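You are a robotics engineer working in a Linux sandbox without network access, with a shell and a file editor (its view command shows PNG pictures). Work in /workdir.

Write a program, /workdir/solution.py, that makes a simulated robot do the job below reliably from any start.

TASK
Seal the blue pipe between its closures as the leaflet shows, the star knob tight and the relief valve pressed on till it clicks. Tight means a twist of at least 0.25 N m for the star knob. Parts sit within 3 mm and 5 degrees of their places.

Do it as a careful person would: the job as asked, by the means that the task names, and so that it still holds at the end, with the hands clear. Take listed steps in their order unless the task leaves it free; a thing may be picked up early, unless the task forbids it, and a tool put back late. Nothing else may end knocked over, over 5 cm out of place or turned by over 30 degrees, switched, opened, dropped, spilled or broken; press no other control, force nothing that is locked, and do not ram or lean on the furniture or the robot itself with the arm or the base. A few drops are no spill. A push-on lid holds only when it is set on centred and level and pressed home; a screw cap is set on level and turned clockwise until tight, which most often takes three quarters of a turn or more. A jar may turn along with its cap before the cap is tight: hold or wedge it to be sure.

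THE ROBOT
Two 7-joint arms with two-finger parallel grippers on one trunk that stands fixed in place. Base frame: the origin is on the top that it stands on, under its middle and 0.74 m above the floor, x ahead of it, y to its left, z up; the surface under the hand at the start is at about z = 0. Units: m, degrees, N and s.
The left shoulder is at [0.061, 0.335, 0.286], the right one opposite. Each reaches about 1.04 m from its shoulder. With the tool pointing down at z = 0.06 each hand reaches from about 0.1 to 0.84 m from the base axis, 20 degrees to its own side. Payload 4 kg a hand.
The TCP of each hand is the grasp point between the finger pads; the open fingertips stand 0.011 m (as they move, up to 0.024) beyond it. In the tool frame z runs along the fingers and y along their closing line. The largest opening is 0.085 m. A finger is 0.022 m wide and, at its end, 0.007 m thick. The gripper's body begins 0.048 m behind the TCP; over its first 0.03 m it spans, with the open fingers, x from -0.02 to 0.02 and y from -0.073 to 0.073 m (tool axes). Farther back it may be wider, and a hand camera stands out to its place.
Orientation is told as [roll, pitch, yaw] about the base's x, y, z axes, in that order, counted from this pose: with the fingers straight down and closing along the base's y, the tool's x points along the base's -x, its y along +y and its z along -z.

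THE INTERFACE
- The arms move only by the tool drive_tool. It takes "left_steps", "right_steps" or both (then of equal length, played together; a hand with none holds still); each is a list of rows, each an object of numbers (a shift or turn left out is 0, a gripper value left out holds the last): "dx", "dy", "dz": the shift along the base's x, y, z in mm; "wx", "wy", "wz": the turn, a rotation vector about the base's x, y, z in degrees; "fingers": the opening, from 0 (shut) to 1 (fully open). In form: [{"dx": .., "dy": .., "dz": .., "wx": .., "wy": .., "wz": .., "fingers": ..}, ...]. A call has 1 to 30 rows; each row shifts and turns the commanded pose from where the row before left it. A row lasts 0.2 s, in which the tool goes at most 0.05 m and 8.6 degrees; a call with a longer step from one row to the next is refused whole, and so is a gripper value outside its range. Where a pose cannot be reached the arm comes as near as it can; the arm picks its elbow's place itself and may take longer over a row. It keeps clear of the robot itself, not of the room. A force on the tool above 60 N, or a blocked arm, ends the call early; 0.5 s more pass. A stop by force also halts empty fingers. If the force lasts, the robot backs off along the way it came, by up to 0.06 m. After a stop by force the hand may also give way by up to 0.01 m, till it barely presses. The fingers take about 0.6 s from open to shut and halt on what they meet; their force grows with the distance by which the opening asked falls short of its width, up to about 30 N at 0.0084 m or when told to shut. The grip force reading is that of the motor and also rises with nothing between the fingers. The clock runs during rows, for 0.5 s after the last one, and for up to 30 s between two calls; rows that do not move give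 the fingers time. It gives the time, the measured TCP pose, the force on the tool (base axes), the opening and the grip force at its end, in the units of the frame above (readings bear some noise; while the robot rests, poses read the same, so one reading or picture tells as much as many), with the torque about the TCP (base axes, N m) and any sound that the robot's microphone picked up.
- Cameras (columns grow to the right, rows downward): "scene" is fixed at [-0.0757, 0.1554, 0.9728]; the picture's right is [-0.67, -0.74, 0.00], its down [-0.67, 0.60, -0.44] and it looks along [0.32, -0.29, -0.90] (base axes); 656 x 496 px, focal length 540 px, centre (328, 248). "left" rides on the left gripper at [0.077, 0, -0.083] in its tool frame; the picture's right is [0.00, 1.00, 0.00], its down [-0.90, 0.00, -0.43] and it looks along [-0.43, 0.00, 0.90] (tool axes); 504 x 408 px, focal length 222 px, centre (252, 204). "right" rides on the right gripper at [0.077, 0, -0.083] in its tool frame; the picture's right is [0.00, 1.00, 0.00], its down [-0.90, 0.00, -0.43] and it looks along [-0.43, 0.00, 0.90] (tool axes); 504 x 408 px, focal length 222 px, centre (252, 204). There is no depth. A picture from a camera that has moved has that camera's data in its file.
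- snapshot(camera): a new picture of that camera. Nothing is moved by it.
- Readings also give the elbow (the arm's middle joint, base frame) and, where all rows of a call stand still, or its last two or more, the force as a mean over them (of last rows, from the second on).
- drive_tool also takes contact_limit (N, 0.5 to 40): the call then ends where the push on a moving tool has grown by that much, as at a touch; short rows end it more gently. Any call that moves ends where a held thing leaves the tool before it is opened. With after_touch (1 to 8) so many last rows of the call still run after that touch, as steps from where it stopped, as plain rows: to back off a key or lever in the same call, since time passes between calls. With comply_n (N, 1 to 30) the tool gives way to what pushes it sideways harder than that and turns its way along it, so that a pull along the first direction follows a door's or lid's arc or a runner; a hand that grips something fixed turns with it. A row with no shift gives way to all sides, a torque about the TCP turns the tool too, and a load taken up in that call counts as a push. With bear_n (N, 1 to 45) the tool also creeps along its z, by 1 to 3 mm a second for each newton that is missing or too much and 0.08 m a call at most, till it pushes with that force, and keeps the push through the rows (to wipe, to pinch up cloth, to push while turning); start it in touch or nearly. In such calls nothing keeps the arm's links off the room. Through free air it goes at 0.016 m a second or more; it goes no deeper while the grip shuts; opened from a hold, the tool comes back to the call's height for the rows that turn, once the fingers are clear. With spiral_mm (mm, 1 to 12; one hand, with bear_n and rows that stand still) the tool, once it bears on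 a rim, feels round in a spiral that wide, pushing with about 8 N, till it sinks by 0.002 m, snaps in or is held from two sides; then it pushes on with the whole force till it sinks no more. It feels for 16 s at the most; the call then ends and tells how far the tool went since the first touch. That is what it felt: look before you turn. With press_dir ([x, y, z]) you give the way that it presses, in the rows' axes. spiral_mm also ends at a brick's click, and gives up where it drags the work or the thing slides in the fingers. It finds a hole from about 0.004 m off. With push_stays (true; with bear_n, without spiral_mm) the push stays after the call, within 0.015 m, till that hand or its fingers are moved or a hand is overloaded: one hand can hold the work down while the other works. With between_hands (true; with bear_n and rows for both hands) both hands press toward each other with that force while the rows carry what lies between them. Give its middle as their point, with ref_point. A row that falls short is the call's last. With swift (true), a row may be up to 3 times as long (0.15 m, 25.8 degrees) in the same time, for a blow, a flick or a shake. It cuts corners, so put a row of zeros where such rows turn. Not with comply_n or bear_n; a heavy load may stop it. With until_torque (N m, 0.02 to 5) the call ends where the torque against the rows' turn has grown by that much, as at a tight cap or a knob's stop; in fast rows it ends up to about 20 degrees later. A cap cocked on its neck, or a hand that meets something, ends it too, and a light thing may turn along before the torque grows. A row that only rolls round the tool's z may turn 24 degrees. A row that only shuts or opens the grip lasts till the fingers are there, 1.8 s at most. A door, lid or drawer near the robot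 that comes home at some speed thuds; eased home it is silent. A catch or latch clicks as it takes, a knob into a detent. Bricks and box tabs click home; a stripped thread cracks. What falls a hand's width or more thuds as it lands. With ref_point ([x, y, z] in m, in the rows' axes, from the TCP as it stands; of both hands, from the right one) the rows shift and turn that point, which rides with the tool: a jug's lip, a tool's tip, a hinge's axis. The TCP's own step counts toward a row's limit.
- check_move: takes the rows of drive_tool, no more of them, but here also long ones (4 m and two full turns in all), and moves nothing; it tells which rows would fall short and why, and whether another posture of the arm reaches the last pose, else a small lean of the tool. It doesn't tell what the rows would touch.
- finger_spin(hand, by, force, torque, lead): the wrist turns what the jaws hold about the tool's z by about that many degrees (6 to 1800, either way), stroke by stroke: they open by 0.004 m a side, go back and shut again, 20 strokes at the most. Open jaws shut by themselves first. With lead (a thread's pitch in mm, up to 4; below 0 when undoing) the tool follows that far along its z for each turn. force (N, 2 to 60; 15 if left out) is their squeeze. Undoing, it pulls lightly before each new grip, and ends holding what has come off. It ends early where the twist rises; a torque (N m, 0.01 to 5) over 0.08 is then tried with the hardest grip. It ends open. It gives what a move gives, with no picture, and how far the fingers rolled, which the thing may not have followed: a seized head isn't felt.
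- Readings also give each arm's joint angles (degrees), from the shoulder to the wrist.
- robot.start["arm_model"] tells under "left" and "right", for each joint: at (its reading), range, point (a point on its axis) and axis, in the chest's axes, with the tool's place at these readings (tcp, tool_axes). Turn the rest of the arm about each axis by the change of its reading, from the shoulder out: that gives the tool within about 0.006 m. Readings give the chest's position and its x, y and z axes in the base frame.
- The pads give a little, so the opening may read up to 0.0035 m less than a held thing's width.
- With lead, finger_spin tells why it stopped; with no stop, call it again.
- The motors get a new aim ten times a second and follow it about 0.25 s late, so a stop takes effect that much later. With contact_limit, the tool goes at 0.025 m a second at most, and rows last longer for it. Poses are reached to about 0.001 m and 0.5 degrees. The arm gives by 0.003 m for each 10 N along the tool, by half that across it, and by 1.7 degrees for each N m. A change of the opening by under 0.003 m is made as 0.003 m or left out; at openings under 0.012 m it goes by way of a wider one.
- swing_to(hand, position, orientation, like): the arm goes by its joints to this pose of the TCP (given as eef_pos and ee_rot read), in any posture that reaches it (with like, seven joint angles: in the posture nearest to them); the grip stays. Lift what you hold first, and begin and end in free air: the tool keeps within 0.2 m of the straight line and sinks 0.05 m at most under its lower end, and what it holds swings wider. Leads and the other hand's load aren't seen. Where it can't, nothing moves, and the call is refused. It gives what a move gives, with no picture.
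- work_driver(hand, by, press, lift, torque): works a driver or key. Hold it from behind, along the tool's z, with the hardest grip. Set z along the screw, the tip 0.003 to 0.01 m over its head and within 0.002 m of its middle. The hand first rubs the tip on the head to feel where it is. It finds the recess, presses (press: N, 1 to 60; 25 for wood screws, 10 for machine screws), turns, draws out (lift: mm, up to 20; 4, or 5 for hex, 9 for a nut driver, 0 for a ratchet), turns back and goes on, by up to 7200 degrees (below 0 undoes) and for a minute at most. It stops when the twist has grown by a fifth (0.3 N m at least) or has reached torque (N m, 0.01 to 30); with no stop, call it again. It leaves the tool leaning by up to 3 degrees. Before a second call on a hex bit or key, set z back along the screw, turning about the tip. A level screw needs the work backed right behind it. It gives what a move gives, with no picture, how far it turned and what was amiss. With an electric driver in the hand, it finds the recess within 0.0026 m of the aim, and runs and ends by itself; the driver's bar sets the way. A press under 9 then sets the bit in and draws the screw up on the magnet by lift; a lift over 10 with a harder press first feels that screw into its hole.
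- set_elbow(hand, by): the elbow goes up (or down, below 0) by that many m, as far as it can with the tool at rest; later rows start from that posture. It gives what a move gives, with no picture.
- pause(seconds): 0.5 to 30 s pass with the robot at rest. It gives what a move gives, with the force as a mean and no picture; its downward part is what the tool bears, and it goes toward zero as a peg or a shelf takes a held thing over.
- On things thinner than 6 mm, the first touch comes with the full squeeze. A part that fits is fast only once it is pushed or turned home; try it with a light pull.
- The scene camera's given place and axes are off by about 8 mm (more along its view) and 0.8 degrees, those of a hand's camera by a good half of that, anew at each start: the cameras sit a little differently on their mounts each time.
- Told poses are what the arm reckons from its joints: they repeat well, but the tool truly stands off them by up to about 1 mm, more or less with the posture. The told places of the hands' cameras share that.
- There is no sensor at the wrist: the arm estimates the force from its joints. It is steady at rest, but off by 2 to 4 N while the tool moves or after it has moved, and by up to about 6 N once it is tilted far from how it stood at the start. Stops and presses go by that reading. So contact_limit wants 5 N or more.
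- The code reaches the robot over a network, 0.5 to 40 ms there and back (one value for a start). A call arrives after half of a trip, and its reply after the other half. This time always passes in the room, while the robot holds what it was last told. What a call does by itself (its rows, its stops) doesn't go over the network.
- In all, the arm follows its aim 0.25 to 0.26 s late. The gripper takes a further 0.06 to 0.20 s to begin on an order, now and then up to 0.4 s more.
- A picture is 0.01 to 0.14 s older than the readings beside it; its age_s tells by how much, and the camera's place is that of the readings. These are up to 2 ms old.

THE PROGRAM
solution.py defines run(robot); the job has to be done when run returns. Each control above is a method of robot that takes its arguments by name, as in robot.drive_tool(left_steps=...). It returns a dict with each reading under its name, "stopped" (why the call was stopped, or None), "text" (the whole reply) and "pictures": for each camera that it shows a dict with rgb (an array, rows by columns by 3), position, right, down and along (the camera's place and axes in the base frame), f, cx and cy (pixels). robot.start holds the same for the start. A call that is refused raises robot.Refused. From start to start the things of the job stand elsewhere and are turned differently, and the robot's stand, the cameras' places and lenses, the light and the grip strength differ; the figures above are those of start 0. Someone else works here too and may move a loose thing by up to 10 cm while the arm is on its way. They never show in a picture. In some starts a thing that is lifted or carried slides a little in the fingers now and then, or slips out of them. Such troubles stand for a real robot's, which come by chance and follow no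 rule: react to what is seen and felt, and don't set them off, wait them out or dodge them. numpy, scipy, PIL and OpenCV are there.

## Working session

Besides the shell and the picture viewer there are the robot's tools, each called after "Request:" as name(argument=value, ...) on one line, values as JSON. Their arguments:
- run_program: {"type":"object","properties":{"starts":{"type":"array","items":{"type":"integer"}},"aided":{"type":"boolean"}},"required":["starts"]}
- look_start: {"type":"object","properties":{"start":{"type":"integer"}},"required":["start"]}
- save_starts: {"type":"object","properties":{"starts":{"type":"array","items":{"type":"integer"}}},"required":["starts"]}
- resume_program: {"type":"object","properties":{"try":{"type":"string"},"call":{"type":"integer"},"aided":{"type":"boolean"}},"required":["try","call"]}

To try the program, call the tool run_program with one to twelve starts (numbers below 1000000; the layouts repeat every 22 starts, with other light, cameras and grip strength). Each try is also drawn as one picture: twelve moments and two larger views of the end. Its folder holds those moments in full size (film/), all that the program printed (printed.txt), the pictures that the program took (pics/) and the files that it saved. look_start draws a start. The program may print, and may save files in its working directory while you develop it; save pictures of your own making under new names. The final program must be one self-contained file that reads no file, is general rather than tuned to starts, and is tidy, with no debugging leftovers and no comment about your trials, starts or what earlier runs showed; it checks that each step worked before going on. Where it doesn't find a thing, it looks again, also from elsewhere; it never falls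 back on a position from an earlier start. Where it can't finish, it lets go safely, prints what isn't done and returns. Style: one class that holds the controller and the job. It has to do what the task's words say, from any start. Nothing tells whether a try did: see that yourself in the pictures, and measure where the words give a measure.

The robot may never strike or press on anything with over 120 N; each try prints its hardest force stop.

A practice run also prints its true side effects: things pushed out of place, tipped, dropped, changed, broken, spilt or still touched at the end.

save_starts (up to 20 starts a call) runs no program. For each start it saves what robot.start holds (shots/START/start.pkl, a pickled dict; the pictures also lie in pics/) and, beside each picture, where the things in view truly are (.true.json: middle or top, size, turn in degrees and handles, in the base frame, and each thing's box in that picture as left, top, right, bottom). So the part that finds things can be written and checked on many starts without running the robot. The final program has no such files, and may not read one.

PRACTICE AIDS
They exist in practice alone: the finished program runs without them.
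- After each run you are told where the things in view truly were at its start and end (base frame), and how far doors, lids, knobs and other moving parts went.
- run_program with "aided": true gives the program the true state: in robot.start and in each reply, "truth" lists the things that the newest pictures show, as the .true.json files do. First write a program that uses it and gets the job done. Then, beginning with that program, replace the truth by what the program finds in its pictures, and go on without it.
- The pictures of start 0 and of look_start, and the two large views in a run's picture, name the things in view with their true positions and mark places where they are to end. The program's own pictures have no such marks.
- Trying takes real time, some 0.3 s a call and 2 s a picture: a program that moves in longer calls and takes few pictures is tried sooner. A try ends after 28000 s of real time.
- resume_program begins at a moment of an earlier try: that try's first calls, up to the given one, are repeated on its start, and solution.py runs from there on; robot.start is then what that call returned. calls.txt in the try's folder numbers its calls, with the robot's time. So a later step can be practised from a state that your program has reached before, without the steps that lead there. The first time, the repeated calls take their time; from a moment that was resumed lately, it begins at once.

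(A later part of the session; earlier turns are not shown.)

Request:
run_program(starts=[6,8,12], aided=true)

```text
start 6: the program ran to its end; ended at 1057 s after 507 calls; force stops 0; side effects: none; picture: runs/028_start6/film.png
truly, at the start (base frame, m): bottom closure middle [0.193, 0.079, 0.094], turned -68.0 degrees; pipe seal middle [0.04, 0.133, 0.008], turned 25.0 degrees; filler core middle [0.246, 0.294, 0.065], turned -119.0 degrees; test pipe middle [0.233, 0.401, 0.06], turned 28.0 degrees; pipe seal middle [0.145, -0.093, 0.008], turned -112.0 degrees; top closure middle [0.13, -0.168, 0.01], turned -104.0 degrees; star knob middle [0.242, -0.108, 0.012], turned -99.0 degrees; relief valve middle [0.335, -0.104, 0.011], turned 68.0 degrees; leaflet middle [0.471, 0.124, 0.133], turned -89.0 degrees; reagent bottle middle [0.59, -0.34, 0.078], turned -105.0 degrees; core peg middle [0.246, 0.294, 0.016], turned -119.0 degrees
truly, at the end (base frame, m): bottom closure middle [0.193, 0.079, 0.094], turned -68.0 degrees; pipe seal middle [0.184, 0.1, 0.028], turned 105.0 degrees; test pipe middle [0.184, 0.1, 0.088], turned -34.0 degrees; pipe seal middle [0.185, 0.1, 0.148], turned -45.0 degrees; top closure middle [0.185, 0.1, 0.162], turned -38.0 degrees; star knob middle [0.185, 0.1, 0.183], turned -9.0 degrees; relief valve middle [0.215, 0.026, 0.048], turned -105.0 degrees; leaflet middle [0.471, 0.124, 0.133], turned -89.0 degrees
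.5 100.9] [-0.3, -45.1, -179.7] F [0.4, -4.2, 0.2] w 0.0 26.8 
   1043.2 l drive 1x{'dx': 0.3, 'dy': -0.09, 'dz': -2.0}  -> [225.   25.7  98.7] [-0.3, -45.2, -179.7] F [0.7, -2.6, 1.6] w 0.0 27.0 
   1043.9 l drive 1x{'dx': 0.55, 'dy': -0.29, 'dz': -2.0}  -> [226.6  25.   98.1] [-0.2, -45.2, -179.8] F [-1.2, -2.4, 5.4] w 0.0 24.0 
   1044.7 l drive 1x{'dx': -1.05, 'dy': 0.44, 'dz': -2.0}  -> [225.6  24.9  98. ] [-0.1, -45.2, -179.8] F [-0.1, -2.3, 10.1] w 0.0 23.4 
   1045.4 l drive 1x{'dx': -0.05, 'dy': 0.58, 'dz': -2.0}  -> [225.6  25.4  97.6] [0.0, -45.4, -179.9] F [0.4, -2.4, 13.1] w 0.0 23.7 
   1046.1 l drive 1x{'dx': 0.03, 'dy': 0.11, 'dz': -2.0}  -> [225.3  25.4  97. ] [0.0, -45.4, -180.0] F [-0.3, -2.4, 15.5] w 0.0 24.3 
   1046.8 l drive 1x{'dx': 0.33, 'dy': 0.09, 'dz': -2.0}  -> [225.5  25.3  96.3] [0.1, -45.5, 180.0] F [0.1, -3.0, 19.9] w 0.0 23.7 
   1047.6 l drive 1x{'dx': 0.18, 'dy': 0.23, 'dz': -2.0}  -> [225.3  25.1  92.7] [0.1, -45.5, 180.0] F [0.8, -4.0, 16.0] w 0.0 24.2 ['heard: snap']
   1048.3 l drive 1x{'dx': 0.38, 'dy': 0.43, 'dz': -2.0}  -> [225.1  25.   92.5] [0.3, -45.6, 179.8] F [0.0, -4.7, 21.6] w 0.0 24.3 
   1049.5 l drive 3x{'dx': -0.24, 'dy': -0.76, 'dz': 6.67}  -> [224.7  24.6 105.1] [-0.2, -45.1, -179.7] F [0.6, -0.7, -1.4] w 0.0 26.6 
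   1050.2 l drive 1x{'dx': 0.76, 'dy': 0.88, 'dz': 22.63, 'wx': -0.07, 'wy': -0.1, 'wz': -0.03}  -> [225.9  25.4 128.3] [0.3, -44.7, 179.9] F [0.3, -3.8, -0.6] w 0.0 26.9 
   1050.9 l drive 1x{'dx': -0.44, 'dy': 0.08, 'dz': -0.57, 'wx': 0.28, 'wy': 0.3, 'wz': 0.02}  -> [225.5  26.  126.8] [-0.3, -45.2, -179.7] F [1.1, -2.7, 0.8] w 0.0 27.0 
   1051.7 l drive 1x{'dx': -0.04, 'dy': -0.52, 'dz': 0.93, 'wx': -0.14, 'wy': -0.2, 'wz': 0.04}  -> [225.   25.1 128.4] [-0.2, -45.1, -179.7] F [1.9, -2.2, -1.0] w 0.0 26.9 
      joints [ 19.2  48.7 -31.3  96.   -9.2  72.8 -42.8]
   1053.0 l drive 1x{'fingers': 1.0}  -> [225.4  25.6 128.3] [-0.2, -45.1, -179.8] F [0.9, -2.8, -0.7] w 85.1 0.1 
   LOOK 129 left 0.0s plate q0.64 s0.77 u2.0 [191.5  79.5] yaw-67.8 e[-1.5  0.5 -0.5]
         peg[246. 294.] p0 q0.87 l0.15 u1.8
      SEAT relief valve foot 29.0 (rest 33.5, home 28.0) q0.74 s1.00 [0.  0.1] tilt 0  e[ 1.3 -0.4  1. ]
   1055.0 l drive 7x{'dz': 17.34}  -> [225.6  25.1 248.9] [-0.2, -45.0, -179.8] F [-0.3, -3.6, -0.4] w 85.1 0.0 
   1057.5 l swing_to dev0 -> [502.3 210.7 371.7] [0.1, -0.1, -147.3] F [-0.3, -3.9, 0.1] w 85.1 0.1 
The pipe is sealed, the star knob is tight and the relief valve is on.

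start 8: the program ran to its end; ended at 999 s after 528 calls; force stops 0; side effects: none; picture: runs/028_start8/film.png
truly, at the start (base frame, m): bottom closure middle [0.265, -0.132, 0.094], turned -154.0 degrees; pipe seal middle [0.223, 0.007, 0.008], turned 155.0 degrees; test pipe middle [0.089, 0.216, 0.06], turned -115.0 degrees; pipe seal middle [0.039, -0.196, 0.008], turned -97.0 degrees; top closure middle [0.182, -0.377, 0.01], turned -54.0 degrees; star knob middle [0.263, -0.258, 0.012], turned -111.0 degrees; relief valve middle [0.179, -0.262, 0.02], turned -86.0 degrees; leaflet middle [0.482, -0.092, 0.133], turned -87.0 degrees; reagent bottle middle [0.59, -0.54, 0.078], turned -105.0 degrees; retain box middle [0.59, -0.72, 0.038], turned -93.0 degrees
truly, at the end (base frame, m): bottom closure middle [0.265, -0.132, 0.094], turned -154.0 degrees; pipe seal middle [0.286, -0.122, 0.028], turned -86.0 degrees; test pipe middle [0.286, -0.122, 0.088], turned 117.0 degrees; pipe seal middle [0.286, -0.122, 0.148], turned -90.0 degrees; top closure middle [0.286, -0.122, 0.162], turned -64.0 degrees; star knob middle [0.285, -0.122, 0.183], turned 98.0 degrees; relief valve middle [0.213, -0.157, 0.048], turned -105.0 degrees; leaflet middle [0.482, -0.092, 0.133], turned -87.0 degrees
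.5] F [2.2, 0.5, 1.5] w 0.0 33.7 
    982.8 l drive 1x{'dx': -0.16, 'dy': -0.79, 'dz': -2.0}  -> [ 199.9 -157.5   97.5] [-0.6, -55.0, 0.5] F [2.2, 0.8, 0.3] w 0.0 34.9 
    983.5 l drive 1x{'dx': 0.24, 'dy': 0.25, 'dz': -2.0}  -> [ 200.  -157.8   96.8] [-0.6, -55.1, 0.6] F [2.3, 1.2, 3.5] w 0.0 34.6 
    984.2 l drive 1x{'dx': 0.1, 'dy': 0.53, 'dz': -2.0}  -> [ 200.5 -157.4   96.6] [-0.9, -55.2, 0.8] F [1.9, 0.4, 5.9] w 0.0 32.4 
    984.9 l drive 1x{'dx': -0.44, 'dy': 0.21, 'dz': -2.0}  -> [ 199.8 -157.4   95.7] [-1.0, -55.4, 1.0] F [2.1, 0.1, 9.2] w 0.0 33.0 
    985.6 l drive 1x{'dx': 0.18, 'dy': 0.2, 'dz': -2.0}  -> [ 200.6 -157.5   95.2] [-1.2, -55.5, 1.1] F [1.8, 0.5, 12.5] w 0.0 32.7 
    986.3 l drive 1x{'dx': -0.66, 'dy': 0.36, 'dz': -2.0}  -> [ 199.8 -157.5   94.8] [-1.3, -55.6, 1.3] F [2.4, 1.1, 13.1] w 0.0 32.6 
    987.0 l drive 1x{'dx': 0.1, 'dy': 0.35, 'dz': -2.0}  -> [ 200.1 -156.9   94.1] [-1.6, -55.8, 1.5] F [1.8, 0.9, 16.2] w 0.0 32.9 
    987.7 l drive 1x{'dx': -0.28, 'dy': -0.17, 'dz': -2.0}  -> [ 198.2 -157.2   90.7] [-1.3, -55.5, 1.2] F [2.6, 0.2, 12.1] w 0.0 32.2 ['heard: snap']
    988.5 l drive 1x{'dx': 1.74, 'dy': 0.08, 'dz': -2.0}  -> [ 199.6 -157.6   90.2] [-1.4, -55.6, 1.2] F [0.5, 1.4, 15.4] w 0.0 33.0 
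    989.2 l drive 1x{'dx': 0.3, 'dy': 0.52, 'dz': -2.0}  -> [ 199.5 -157.6   90.1] [-1.7, -55.7, 1.5] F [-0.1, 0.6, 18.8] w 0.0 32.9 
    989.9 l drive 1x{'dx': 0.36, 'dy': 0.57, 'dz': -2.0}  -> [ 199.5 -157.6   90. ] [-1.8, -55.9, 1.6] F [-0.4, 1.6, 22.5] w 0.0 33.4 
    991.0 l drive 3x{'dx': -0.48, 'dy': -1.08, 'dz': 8.67}  -> [ 199.6 -157.5  102.9] [-0.6, -54.9, 0.6] F [1.8, 0.7, -2.2] w 0.0 34.6 
    991.7 l drive 1x{'dx': 0.54, 'dy': 0.23, 'dz': 22.86, 'wy': -0.1}  -> [ 200.2 -156.8  126.1] [-0.6, -54.9, 0.5] F [2.4, 1.3, -1.7] w 0.0 34.8 
      joints [ 85.4  53.6 -29.1  94.9  73.6  86.1  28.8]
    993.0 l drive 1x{'fingers': 1.0}  -> [ 200.2 -156.8  126.2] [-0.6, -54.9, 0.6] F [2.4, 1.2, -1.4] w 85.1 0.2 
   LOOK 137 left 0.0s plate q0.51 s0.84 u2.5 [ 266.2 -130.6] yaw-153.3 e[ 1.2  1.4 -0.5]
         peg[140.  78.] p0 q0.93 l0.15 u1.8
      SEAT relief valve foot 27.8 (rest 33.5, home 28.0) q0.69 s1.00 [-0.2  0.6] tilt 0  e[ 0.2  0.2 -0.2]
    995.2 l drive 8x{'dz': 17.61}  -> [ 200.2 -157.3  267.3] [-0.7, -54.8, 0.6] F [1.8, 1.2, -2.7] w 85.1 0.1 
    999.3 l swing_to dev3 -> [  58.9 -128.5  371.8] [0.0, -0.2, 45.2] F [0.4, 0.4, -0.6] w 85.1 0.0 
The pipe is sealed, the star knob is tight and the relief valve is on.

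start 12: the program ran to its end; ended at 1053 s after 534 calls; force stops 0; side effects: none; picture: runs/028_start12/film.png
truly, at the start (base frame, m): bottom closure middle [0.189, 0.069, 0.094], turned 90.0 degrees; pipe seal middle [0.014, 0.101, 0.008], turned -106.0 degrees; filler core middle [0.233, 0.279, 0.065], turned -76.0 degrees; test pipe middle [-0.037, 0.206, 0.06], turned -48.0 degrees; pipe seal middle [0.185, -0.053, 0.008], turned -97.0 degrees; top closure middle [0.042, -0.233, 0.01], turned -78.0 degrees; star knob middle [0.175, -0.165, 0.012], turned 61.0 degrees; relief valve middle [0.318, -0.186, 0.02], turned -118.0 degrees; leaflet middle [0.428, 0.105, 0.133], turned -79.0 degrees; core peg middle [0.233, 0.279, 0.016], turned -76.0 degrees; reagent bottle middle [0.54, -0.39, 0.078], turned -105.0 degrees
truly, at the end (base frame, m): bottom closure middle [0.189, 0.069, 0.094], turned 90.0 degrees; pipe seal middle [0.189, 0.046, 0.028], turned 12.0 degrees; test pipe middle [0.189, 0.046, 0.088], turned -108.0 degrees; pipe seal middle [0.189, 0.046, 0.148], turned 29.0 degrees; top closure middle [0.189, 0.047, 0.162], turned 26.0 degrees; star knob middle [0.189, 0.047, 0.183], turned 141.0 degrees; relief valve middle [0.188, 0.127, 0.048], turned -134.0 degrees; core peg middle [0.233, 0.279, 0.016], turned -76.0 degrees; leaflet middle [0.428, 0.105, 0.133], turned -79.0 degrees
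5, 'wz': 0.09}  -> [196.  131.1 105.3] [0.2, -44.9, -150.3] F [-1.2, 1.1, 0.3] w 0.0 28.5 
      joints [ -9.5  42.1 -34.6 126.5 -16.7  47.3 -38.6]
   1039.1 l drive 1x{'dx': -0.49, 'dy': -0.15, 'dz': -2.0}  -> [195.6 130.5 103.5] [0.2, -44.9, -150.3] F [-1.7, 1.0, 0.2] w 0.0 28.2 
   1039.8 l drive 1x{'dx': -0.09, 'dy': 0.45, 'dz': -2.0}  -> [195.8 131.8 101.5] [0.1, -44.9, -150.2] F [-1.8, 1.3, 0.4] w 0.0 28.5 
   1040.5 l drive 1x{'dx': -0.28, 'dy': -0.87, 'dz': -2.0}  -> [195.2 130.4  99.4] [0.1, -44.9, -150.3] F [-1.3, 1.0, 0.1] w 0.0 28.4 
   1041.2 l drive 1x{'dx': 0.33, 'dy': 0.51, 'dz': -2.0}  -> [195.7 130.9  98.5] [0.2, -45.0, -150.3] F [-2.0, 2.2, 3.8] w 0.0 29.1 
   1042.0 l drive 1x{'dx': -0.15, 'dy': 0.07, 'dz': -2.0}  -> [195.2 130.7  98.1] [0.2, -45.1, -150.3] F [-0.4, 1.0, 8.4] w 0.0 28.8 
   1042.7 l drive 1x{'dx': 0.38, 'dy': 0.29, 'dz': -2.0}  -> [195.3 131.3  97.5] [0.2, -45.2, -150.4] F [0.4, 0.3, 11.3] w 0.0 29.3 
   1043.4 l drive 1x{'dx': 0.33, 'dy': -0.3, 'dz': -2.0}  -> [195.7 131.1  96.6] [0.1, -45.3, -150.3] F [0.5, 0.9, 14.7] w 0.0 28.3 
   1044.1 l drive 1x{'dx': -0.02, 'dy': -0.1, 'dz': -2.0}  -> [195.7 130.8  93. ] [0.2, -45.2, -150.3] F [-1.0, 2.5, 11.1] w 0.0 29.5 ['heard: snap']
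   1044.8 l drive 1x{'dx': -0.08, 'dy': 0.22, 'dz': -2.0}  -> [195.8 130.9  92.9] [0.2, -45.2, -150.4] F [0.4, 3.3, 18.3] w 0.0 28.4 
   1045.5 l drive 1x{'dx': -0.17, 'dy': 0.1, 'dz': -2.0}  -> [196.7 131.5  92.7] [0.2, -45.3, -150.4] F [1.1, 3.8, 20.8] w 0.0 29.1 
   1046.6 l drive 3x{'dx': 0.08, 'dy': -0.08, 'dz': 6.67}  -> [196.  131.4 105.8] [0.2, -44.8, -150.2] F [-0.1, 0.0, -0.3] w 0.0 28.1 
   1047.4 l drive 1x{'dx': -0.44, 'dy': -0.45, 'dz': 21.93, 'wx': -0.04, 'wy': 0.21, 'wz': -0.07}  -> [195.3 130.7 127.6] [0.2, -44.8, -150.2] F [-1.9, 1.5, 0.0] w 0.0 27.8 
      joints [-11.1  38.7 -36.7 126.  -17.1  50.8 -40.3]
   1048.7 l drive 1x{'fingers': 1.0}  -> [195.3 130.6 127.7] [0.2, -44.8, -150.3] F [-1.9, 1.7, -0.6] w 85.1 0.1 
   LOOK 134 left 0.0s plate q0.62 s0.78 u2.1 [188.2  68.7] yaw90.0 e[-0.8 -0.3 -0.5]
         peg[229. 277.] p0 q0.79 l0.15 u2.5
      SEAT relief valve foot 28.0 (rest 33.5, home 28.0) q0.77 s1.00 [0.2 0. ] tilt 1  e[ 0.5 -0.3  0. ] T2
   1050.7 l drive 7x{'dz': 17.4}  -> [195.6 130.6 249.7] [0.2, -44.7, -150.2] F [-2.0, 0.9, 0.5] w 85.1 0.1 
   1053.3 l swing_to dev4 -> [362.8 410.1 369.9] [0.0, -0.3, -121.2] F [-0.3, -0.3, 0.2] w 85.1 0.1 
The pipe is sealed, the star knob is tight and the relief valve is on.
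```

```bash
cd /workdir; for s in 6 8 12; do echo == $s; grep -h "Setback\|TRUTH" runs/028_start$s/printed.txt | cut -c1-130; done; cp -r src /tmp/src_028
```

```text
== 6
  TRUTH before [('pipe seal', [0.296, 0.118, 0.019], 90), ('pipe seal', [0.145, -0.093, 0.008], 180)]
  TRUTH after [('pipe seal', [0.314, 0.136, 0.008], 0), ('pipe seal', [0.145, -0.093, 0.008], 180)]
  TRUTH before [('filler core', [0.296, 0.121, 0.01], 90)]
  TRUTH after [('filler core', [0.281, 0.135, 0.01], 90)]
  TRUTH before [('test pipe', [0.291, 0.154, 0.02], 90)]
  TRUTH after [('test pipe', [0.291, 0.154, 0.02], 90)]
  TRUTH before [('pipe seal', [0.184, 0.1, 0.028], 0), ('pipe seal', [0.28, 0.164, 0.019], 90)]
  TRUTH after [('pipe seal', [0.184, 0.1, 0.028], 0), ('pipe seal', [0.28, 0.188, 0.008], 180)]
  TRUTH before [('top closure', [0.301, 0.129, 0.026], 90)]
  TRUTH after [('top closure', [0.315, 0.141, 0.01], 0)]
  TRUTH before [('star knob', [0.293, 0.135, 0.018], 90)]
  TRUTH after [('star knob', [0.294, 0.159, 0.012], 0)]
  TRUTH before [('relief valve', [0.335, -0.104, 0.011], 90)]
  TRUTH after [('relief valve', [0.316, -0.097, 0.011], 89)]
== 8
  TRUTH no way to lay it
  TRUTH before [('pipe seal', [0.223, 0.007, 0.008], 0), ('pipe seal', [0.039, -0.196, 0.008], 180)]
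  TRUTH before [('filler core', [0.198, -0.023, 0.01], 90)]
  TRUTH after [('filler core', [0.197, -0.044, 0.01], 90)]
  TRUTH before [('test pipe', [0.265, 0.026, 0.02], 90)]
  TRUTH after [('test pipe', [0.265, 0.061, 0.02], 90)]
  TRUTH before [('pipe seal', [0.286, -0.122, 0.028], 0), ('pipe seal', [0.241, 0.01, 0.019], 90)]
  TRUTH after [('pipe seal', [0.286, -0.122, 0.028], 0), ('pipe seal', [0.258, 0.027, 0.008], 180)]
Setback: the right hand cannot put the top closure down there
Setback: the top closure does not go into its place
  TRUTH before [('star knob', [0.22, -0.014, 0.018], 90)]
  TRUTH after [('star knob', [0.196, -0.013, 0.012], 0)]
  TRUTH before [('relief valve', [0.262, 0.027, 0.011], 90)]
  TRUTH after [('relief valve', [0.262, 0.004, 0.011], 89)]
== 12
  TRUTH before [('pipe seal', [0.148, 0.213, 0.019], 90), ('pipe seal', [0.185, -0.053, 0.008], 180)]
  TRUTH after [('pipe seal', [0.131, 0.231, 0.008], 0), ('pipe seal', [0.185, -0.053, 0.008], 180)]
Setback: it found no way there; nothing moved
Setback: it found no way there; nothing moved
Setback: it found no way there; nothing moved
Setback: it found no way there; nothing moved
Setback: it found no way there; nothing moved
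  TRUTH before [('filler core', [0.09, 0.106, 0.011], 90)]
  TRUTH after [('filler core', [0.077, 0.119, 0.01], 90)]
  TRUTH before [('test pipe', [0.075, 0.164, 0.02], 90)]
  TRUTH after [('test pipe', [0.075, 0.143, 0.02], 90)]
  TRUTH before [('pipe seal', [0.189, 0.046, 0.028], 0), ('pipe seal', [0.081, 0.114, 0.019], 90)]
  TRUTH after [('pipe seal', [0.189, 0.046, 0.028], 0), ('pipe seal', [0.106, 0.114, 0.008], 180)]
Setback: something is in the way of the right hand
  TRUTH before [('star knob', [0.066, 0.137, 0.018], 90)]
  TRUTH after [('star knob', [0.042, 0.137, 0.012], 0)]
  TRUTH before [('relief valve', [0.167, -0.111, 0.011], 89)]
  TRUTH after [('relief valve', [0.167, -0.134, 0.011], 90)]
```

```bash
cd /workdir; ls; ls dev; wc -l src/*.py; cat dev/mk.sh; ls runs | tail -5
```

```text
dev
pics
runs
shots
solution.py
src
start0
S.npy
am6.py
c1.py
c2.py
c3.py
c4.py
cache.py
cal.pkl
collect.py
core1.py
crop.py
data.py
det.pkl
ed.py
exp1.py
fitgrip.py
g1.py
g10.py
g2.py
g3.py
g4.py
g5.py
g6.py
g7.py
g8.py
g9.py
h1.py
h2.py
h3.py
h4.py
h5.py
h6.py
i1.py
job1.py
job2.py
kin0.py
lib0.py
m1.py
m2.py
meas.py
mk.sh
mont.py
mt.py
n2.py
n3.py
n4.py
near.pkl
near.py
o1.py
o2.py
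o3.py
o4.py
o5.py
o6.py
o7.py
o8.py
o9.py
off.py
ov.py
ov2.py
ovh.py
p1.py
pl1.py
q1.py
q2.py
q3.py
q4.py
r1.py
r2.py
r3.py
r4.py
replay.py
rows.pkl
rows2.pkl
rows3.pkl
s1.py
s2.py
show.sh
tr.py
tri.py
truth.py
u1.py
vis1.py
z_debug.py
z_drop.py
z_edge.py
z_flip.py
  579 src/a_head.py
  128 src/b_robot.py
  176 src/c_see.py
  255 src/d_move.py
  557 src/e_job.py
 1695 total
#!/bin/bash
cd /workdir; cat src/[a-e]_*.py > solution.py
[ "$1" = final ] || cat dev/z_debug.py >> solution.py
python3 -c "import ast;ast.parse(open('/workdir/solution.py').read())" && awk 'length>120{print FILENAME": "FNR" too long"}' src/*.py
027_start6
027_start8
028_start12
028_start6
028_start8
```

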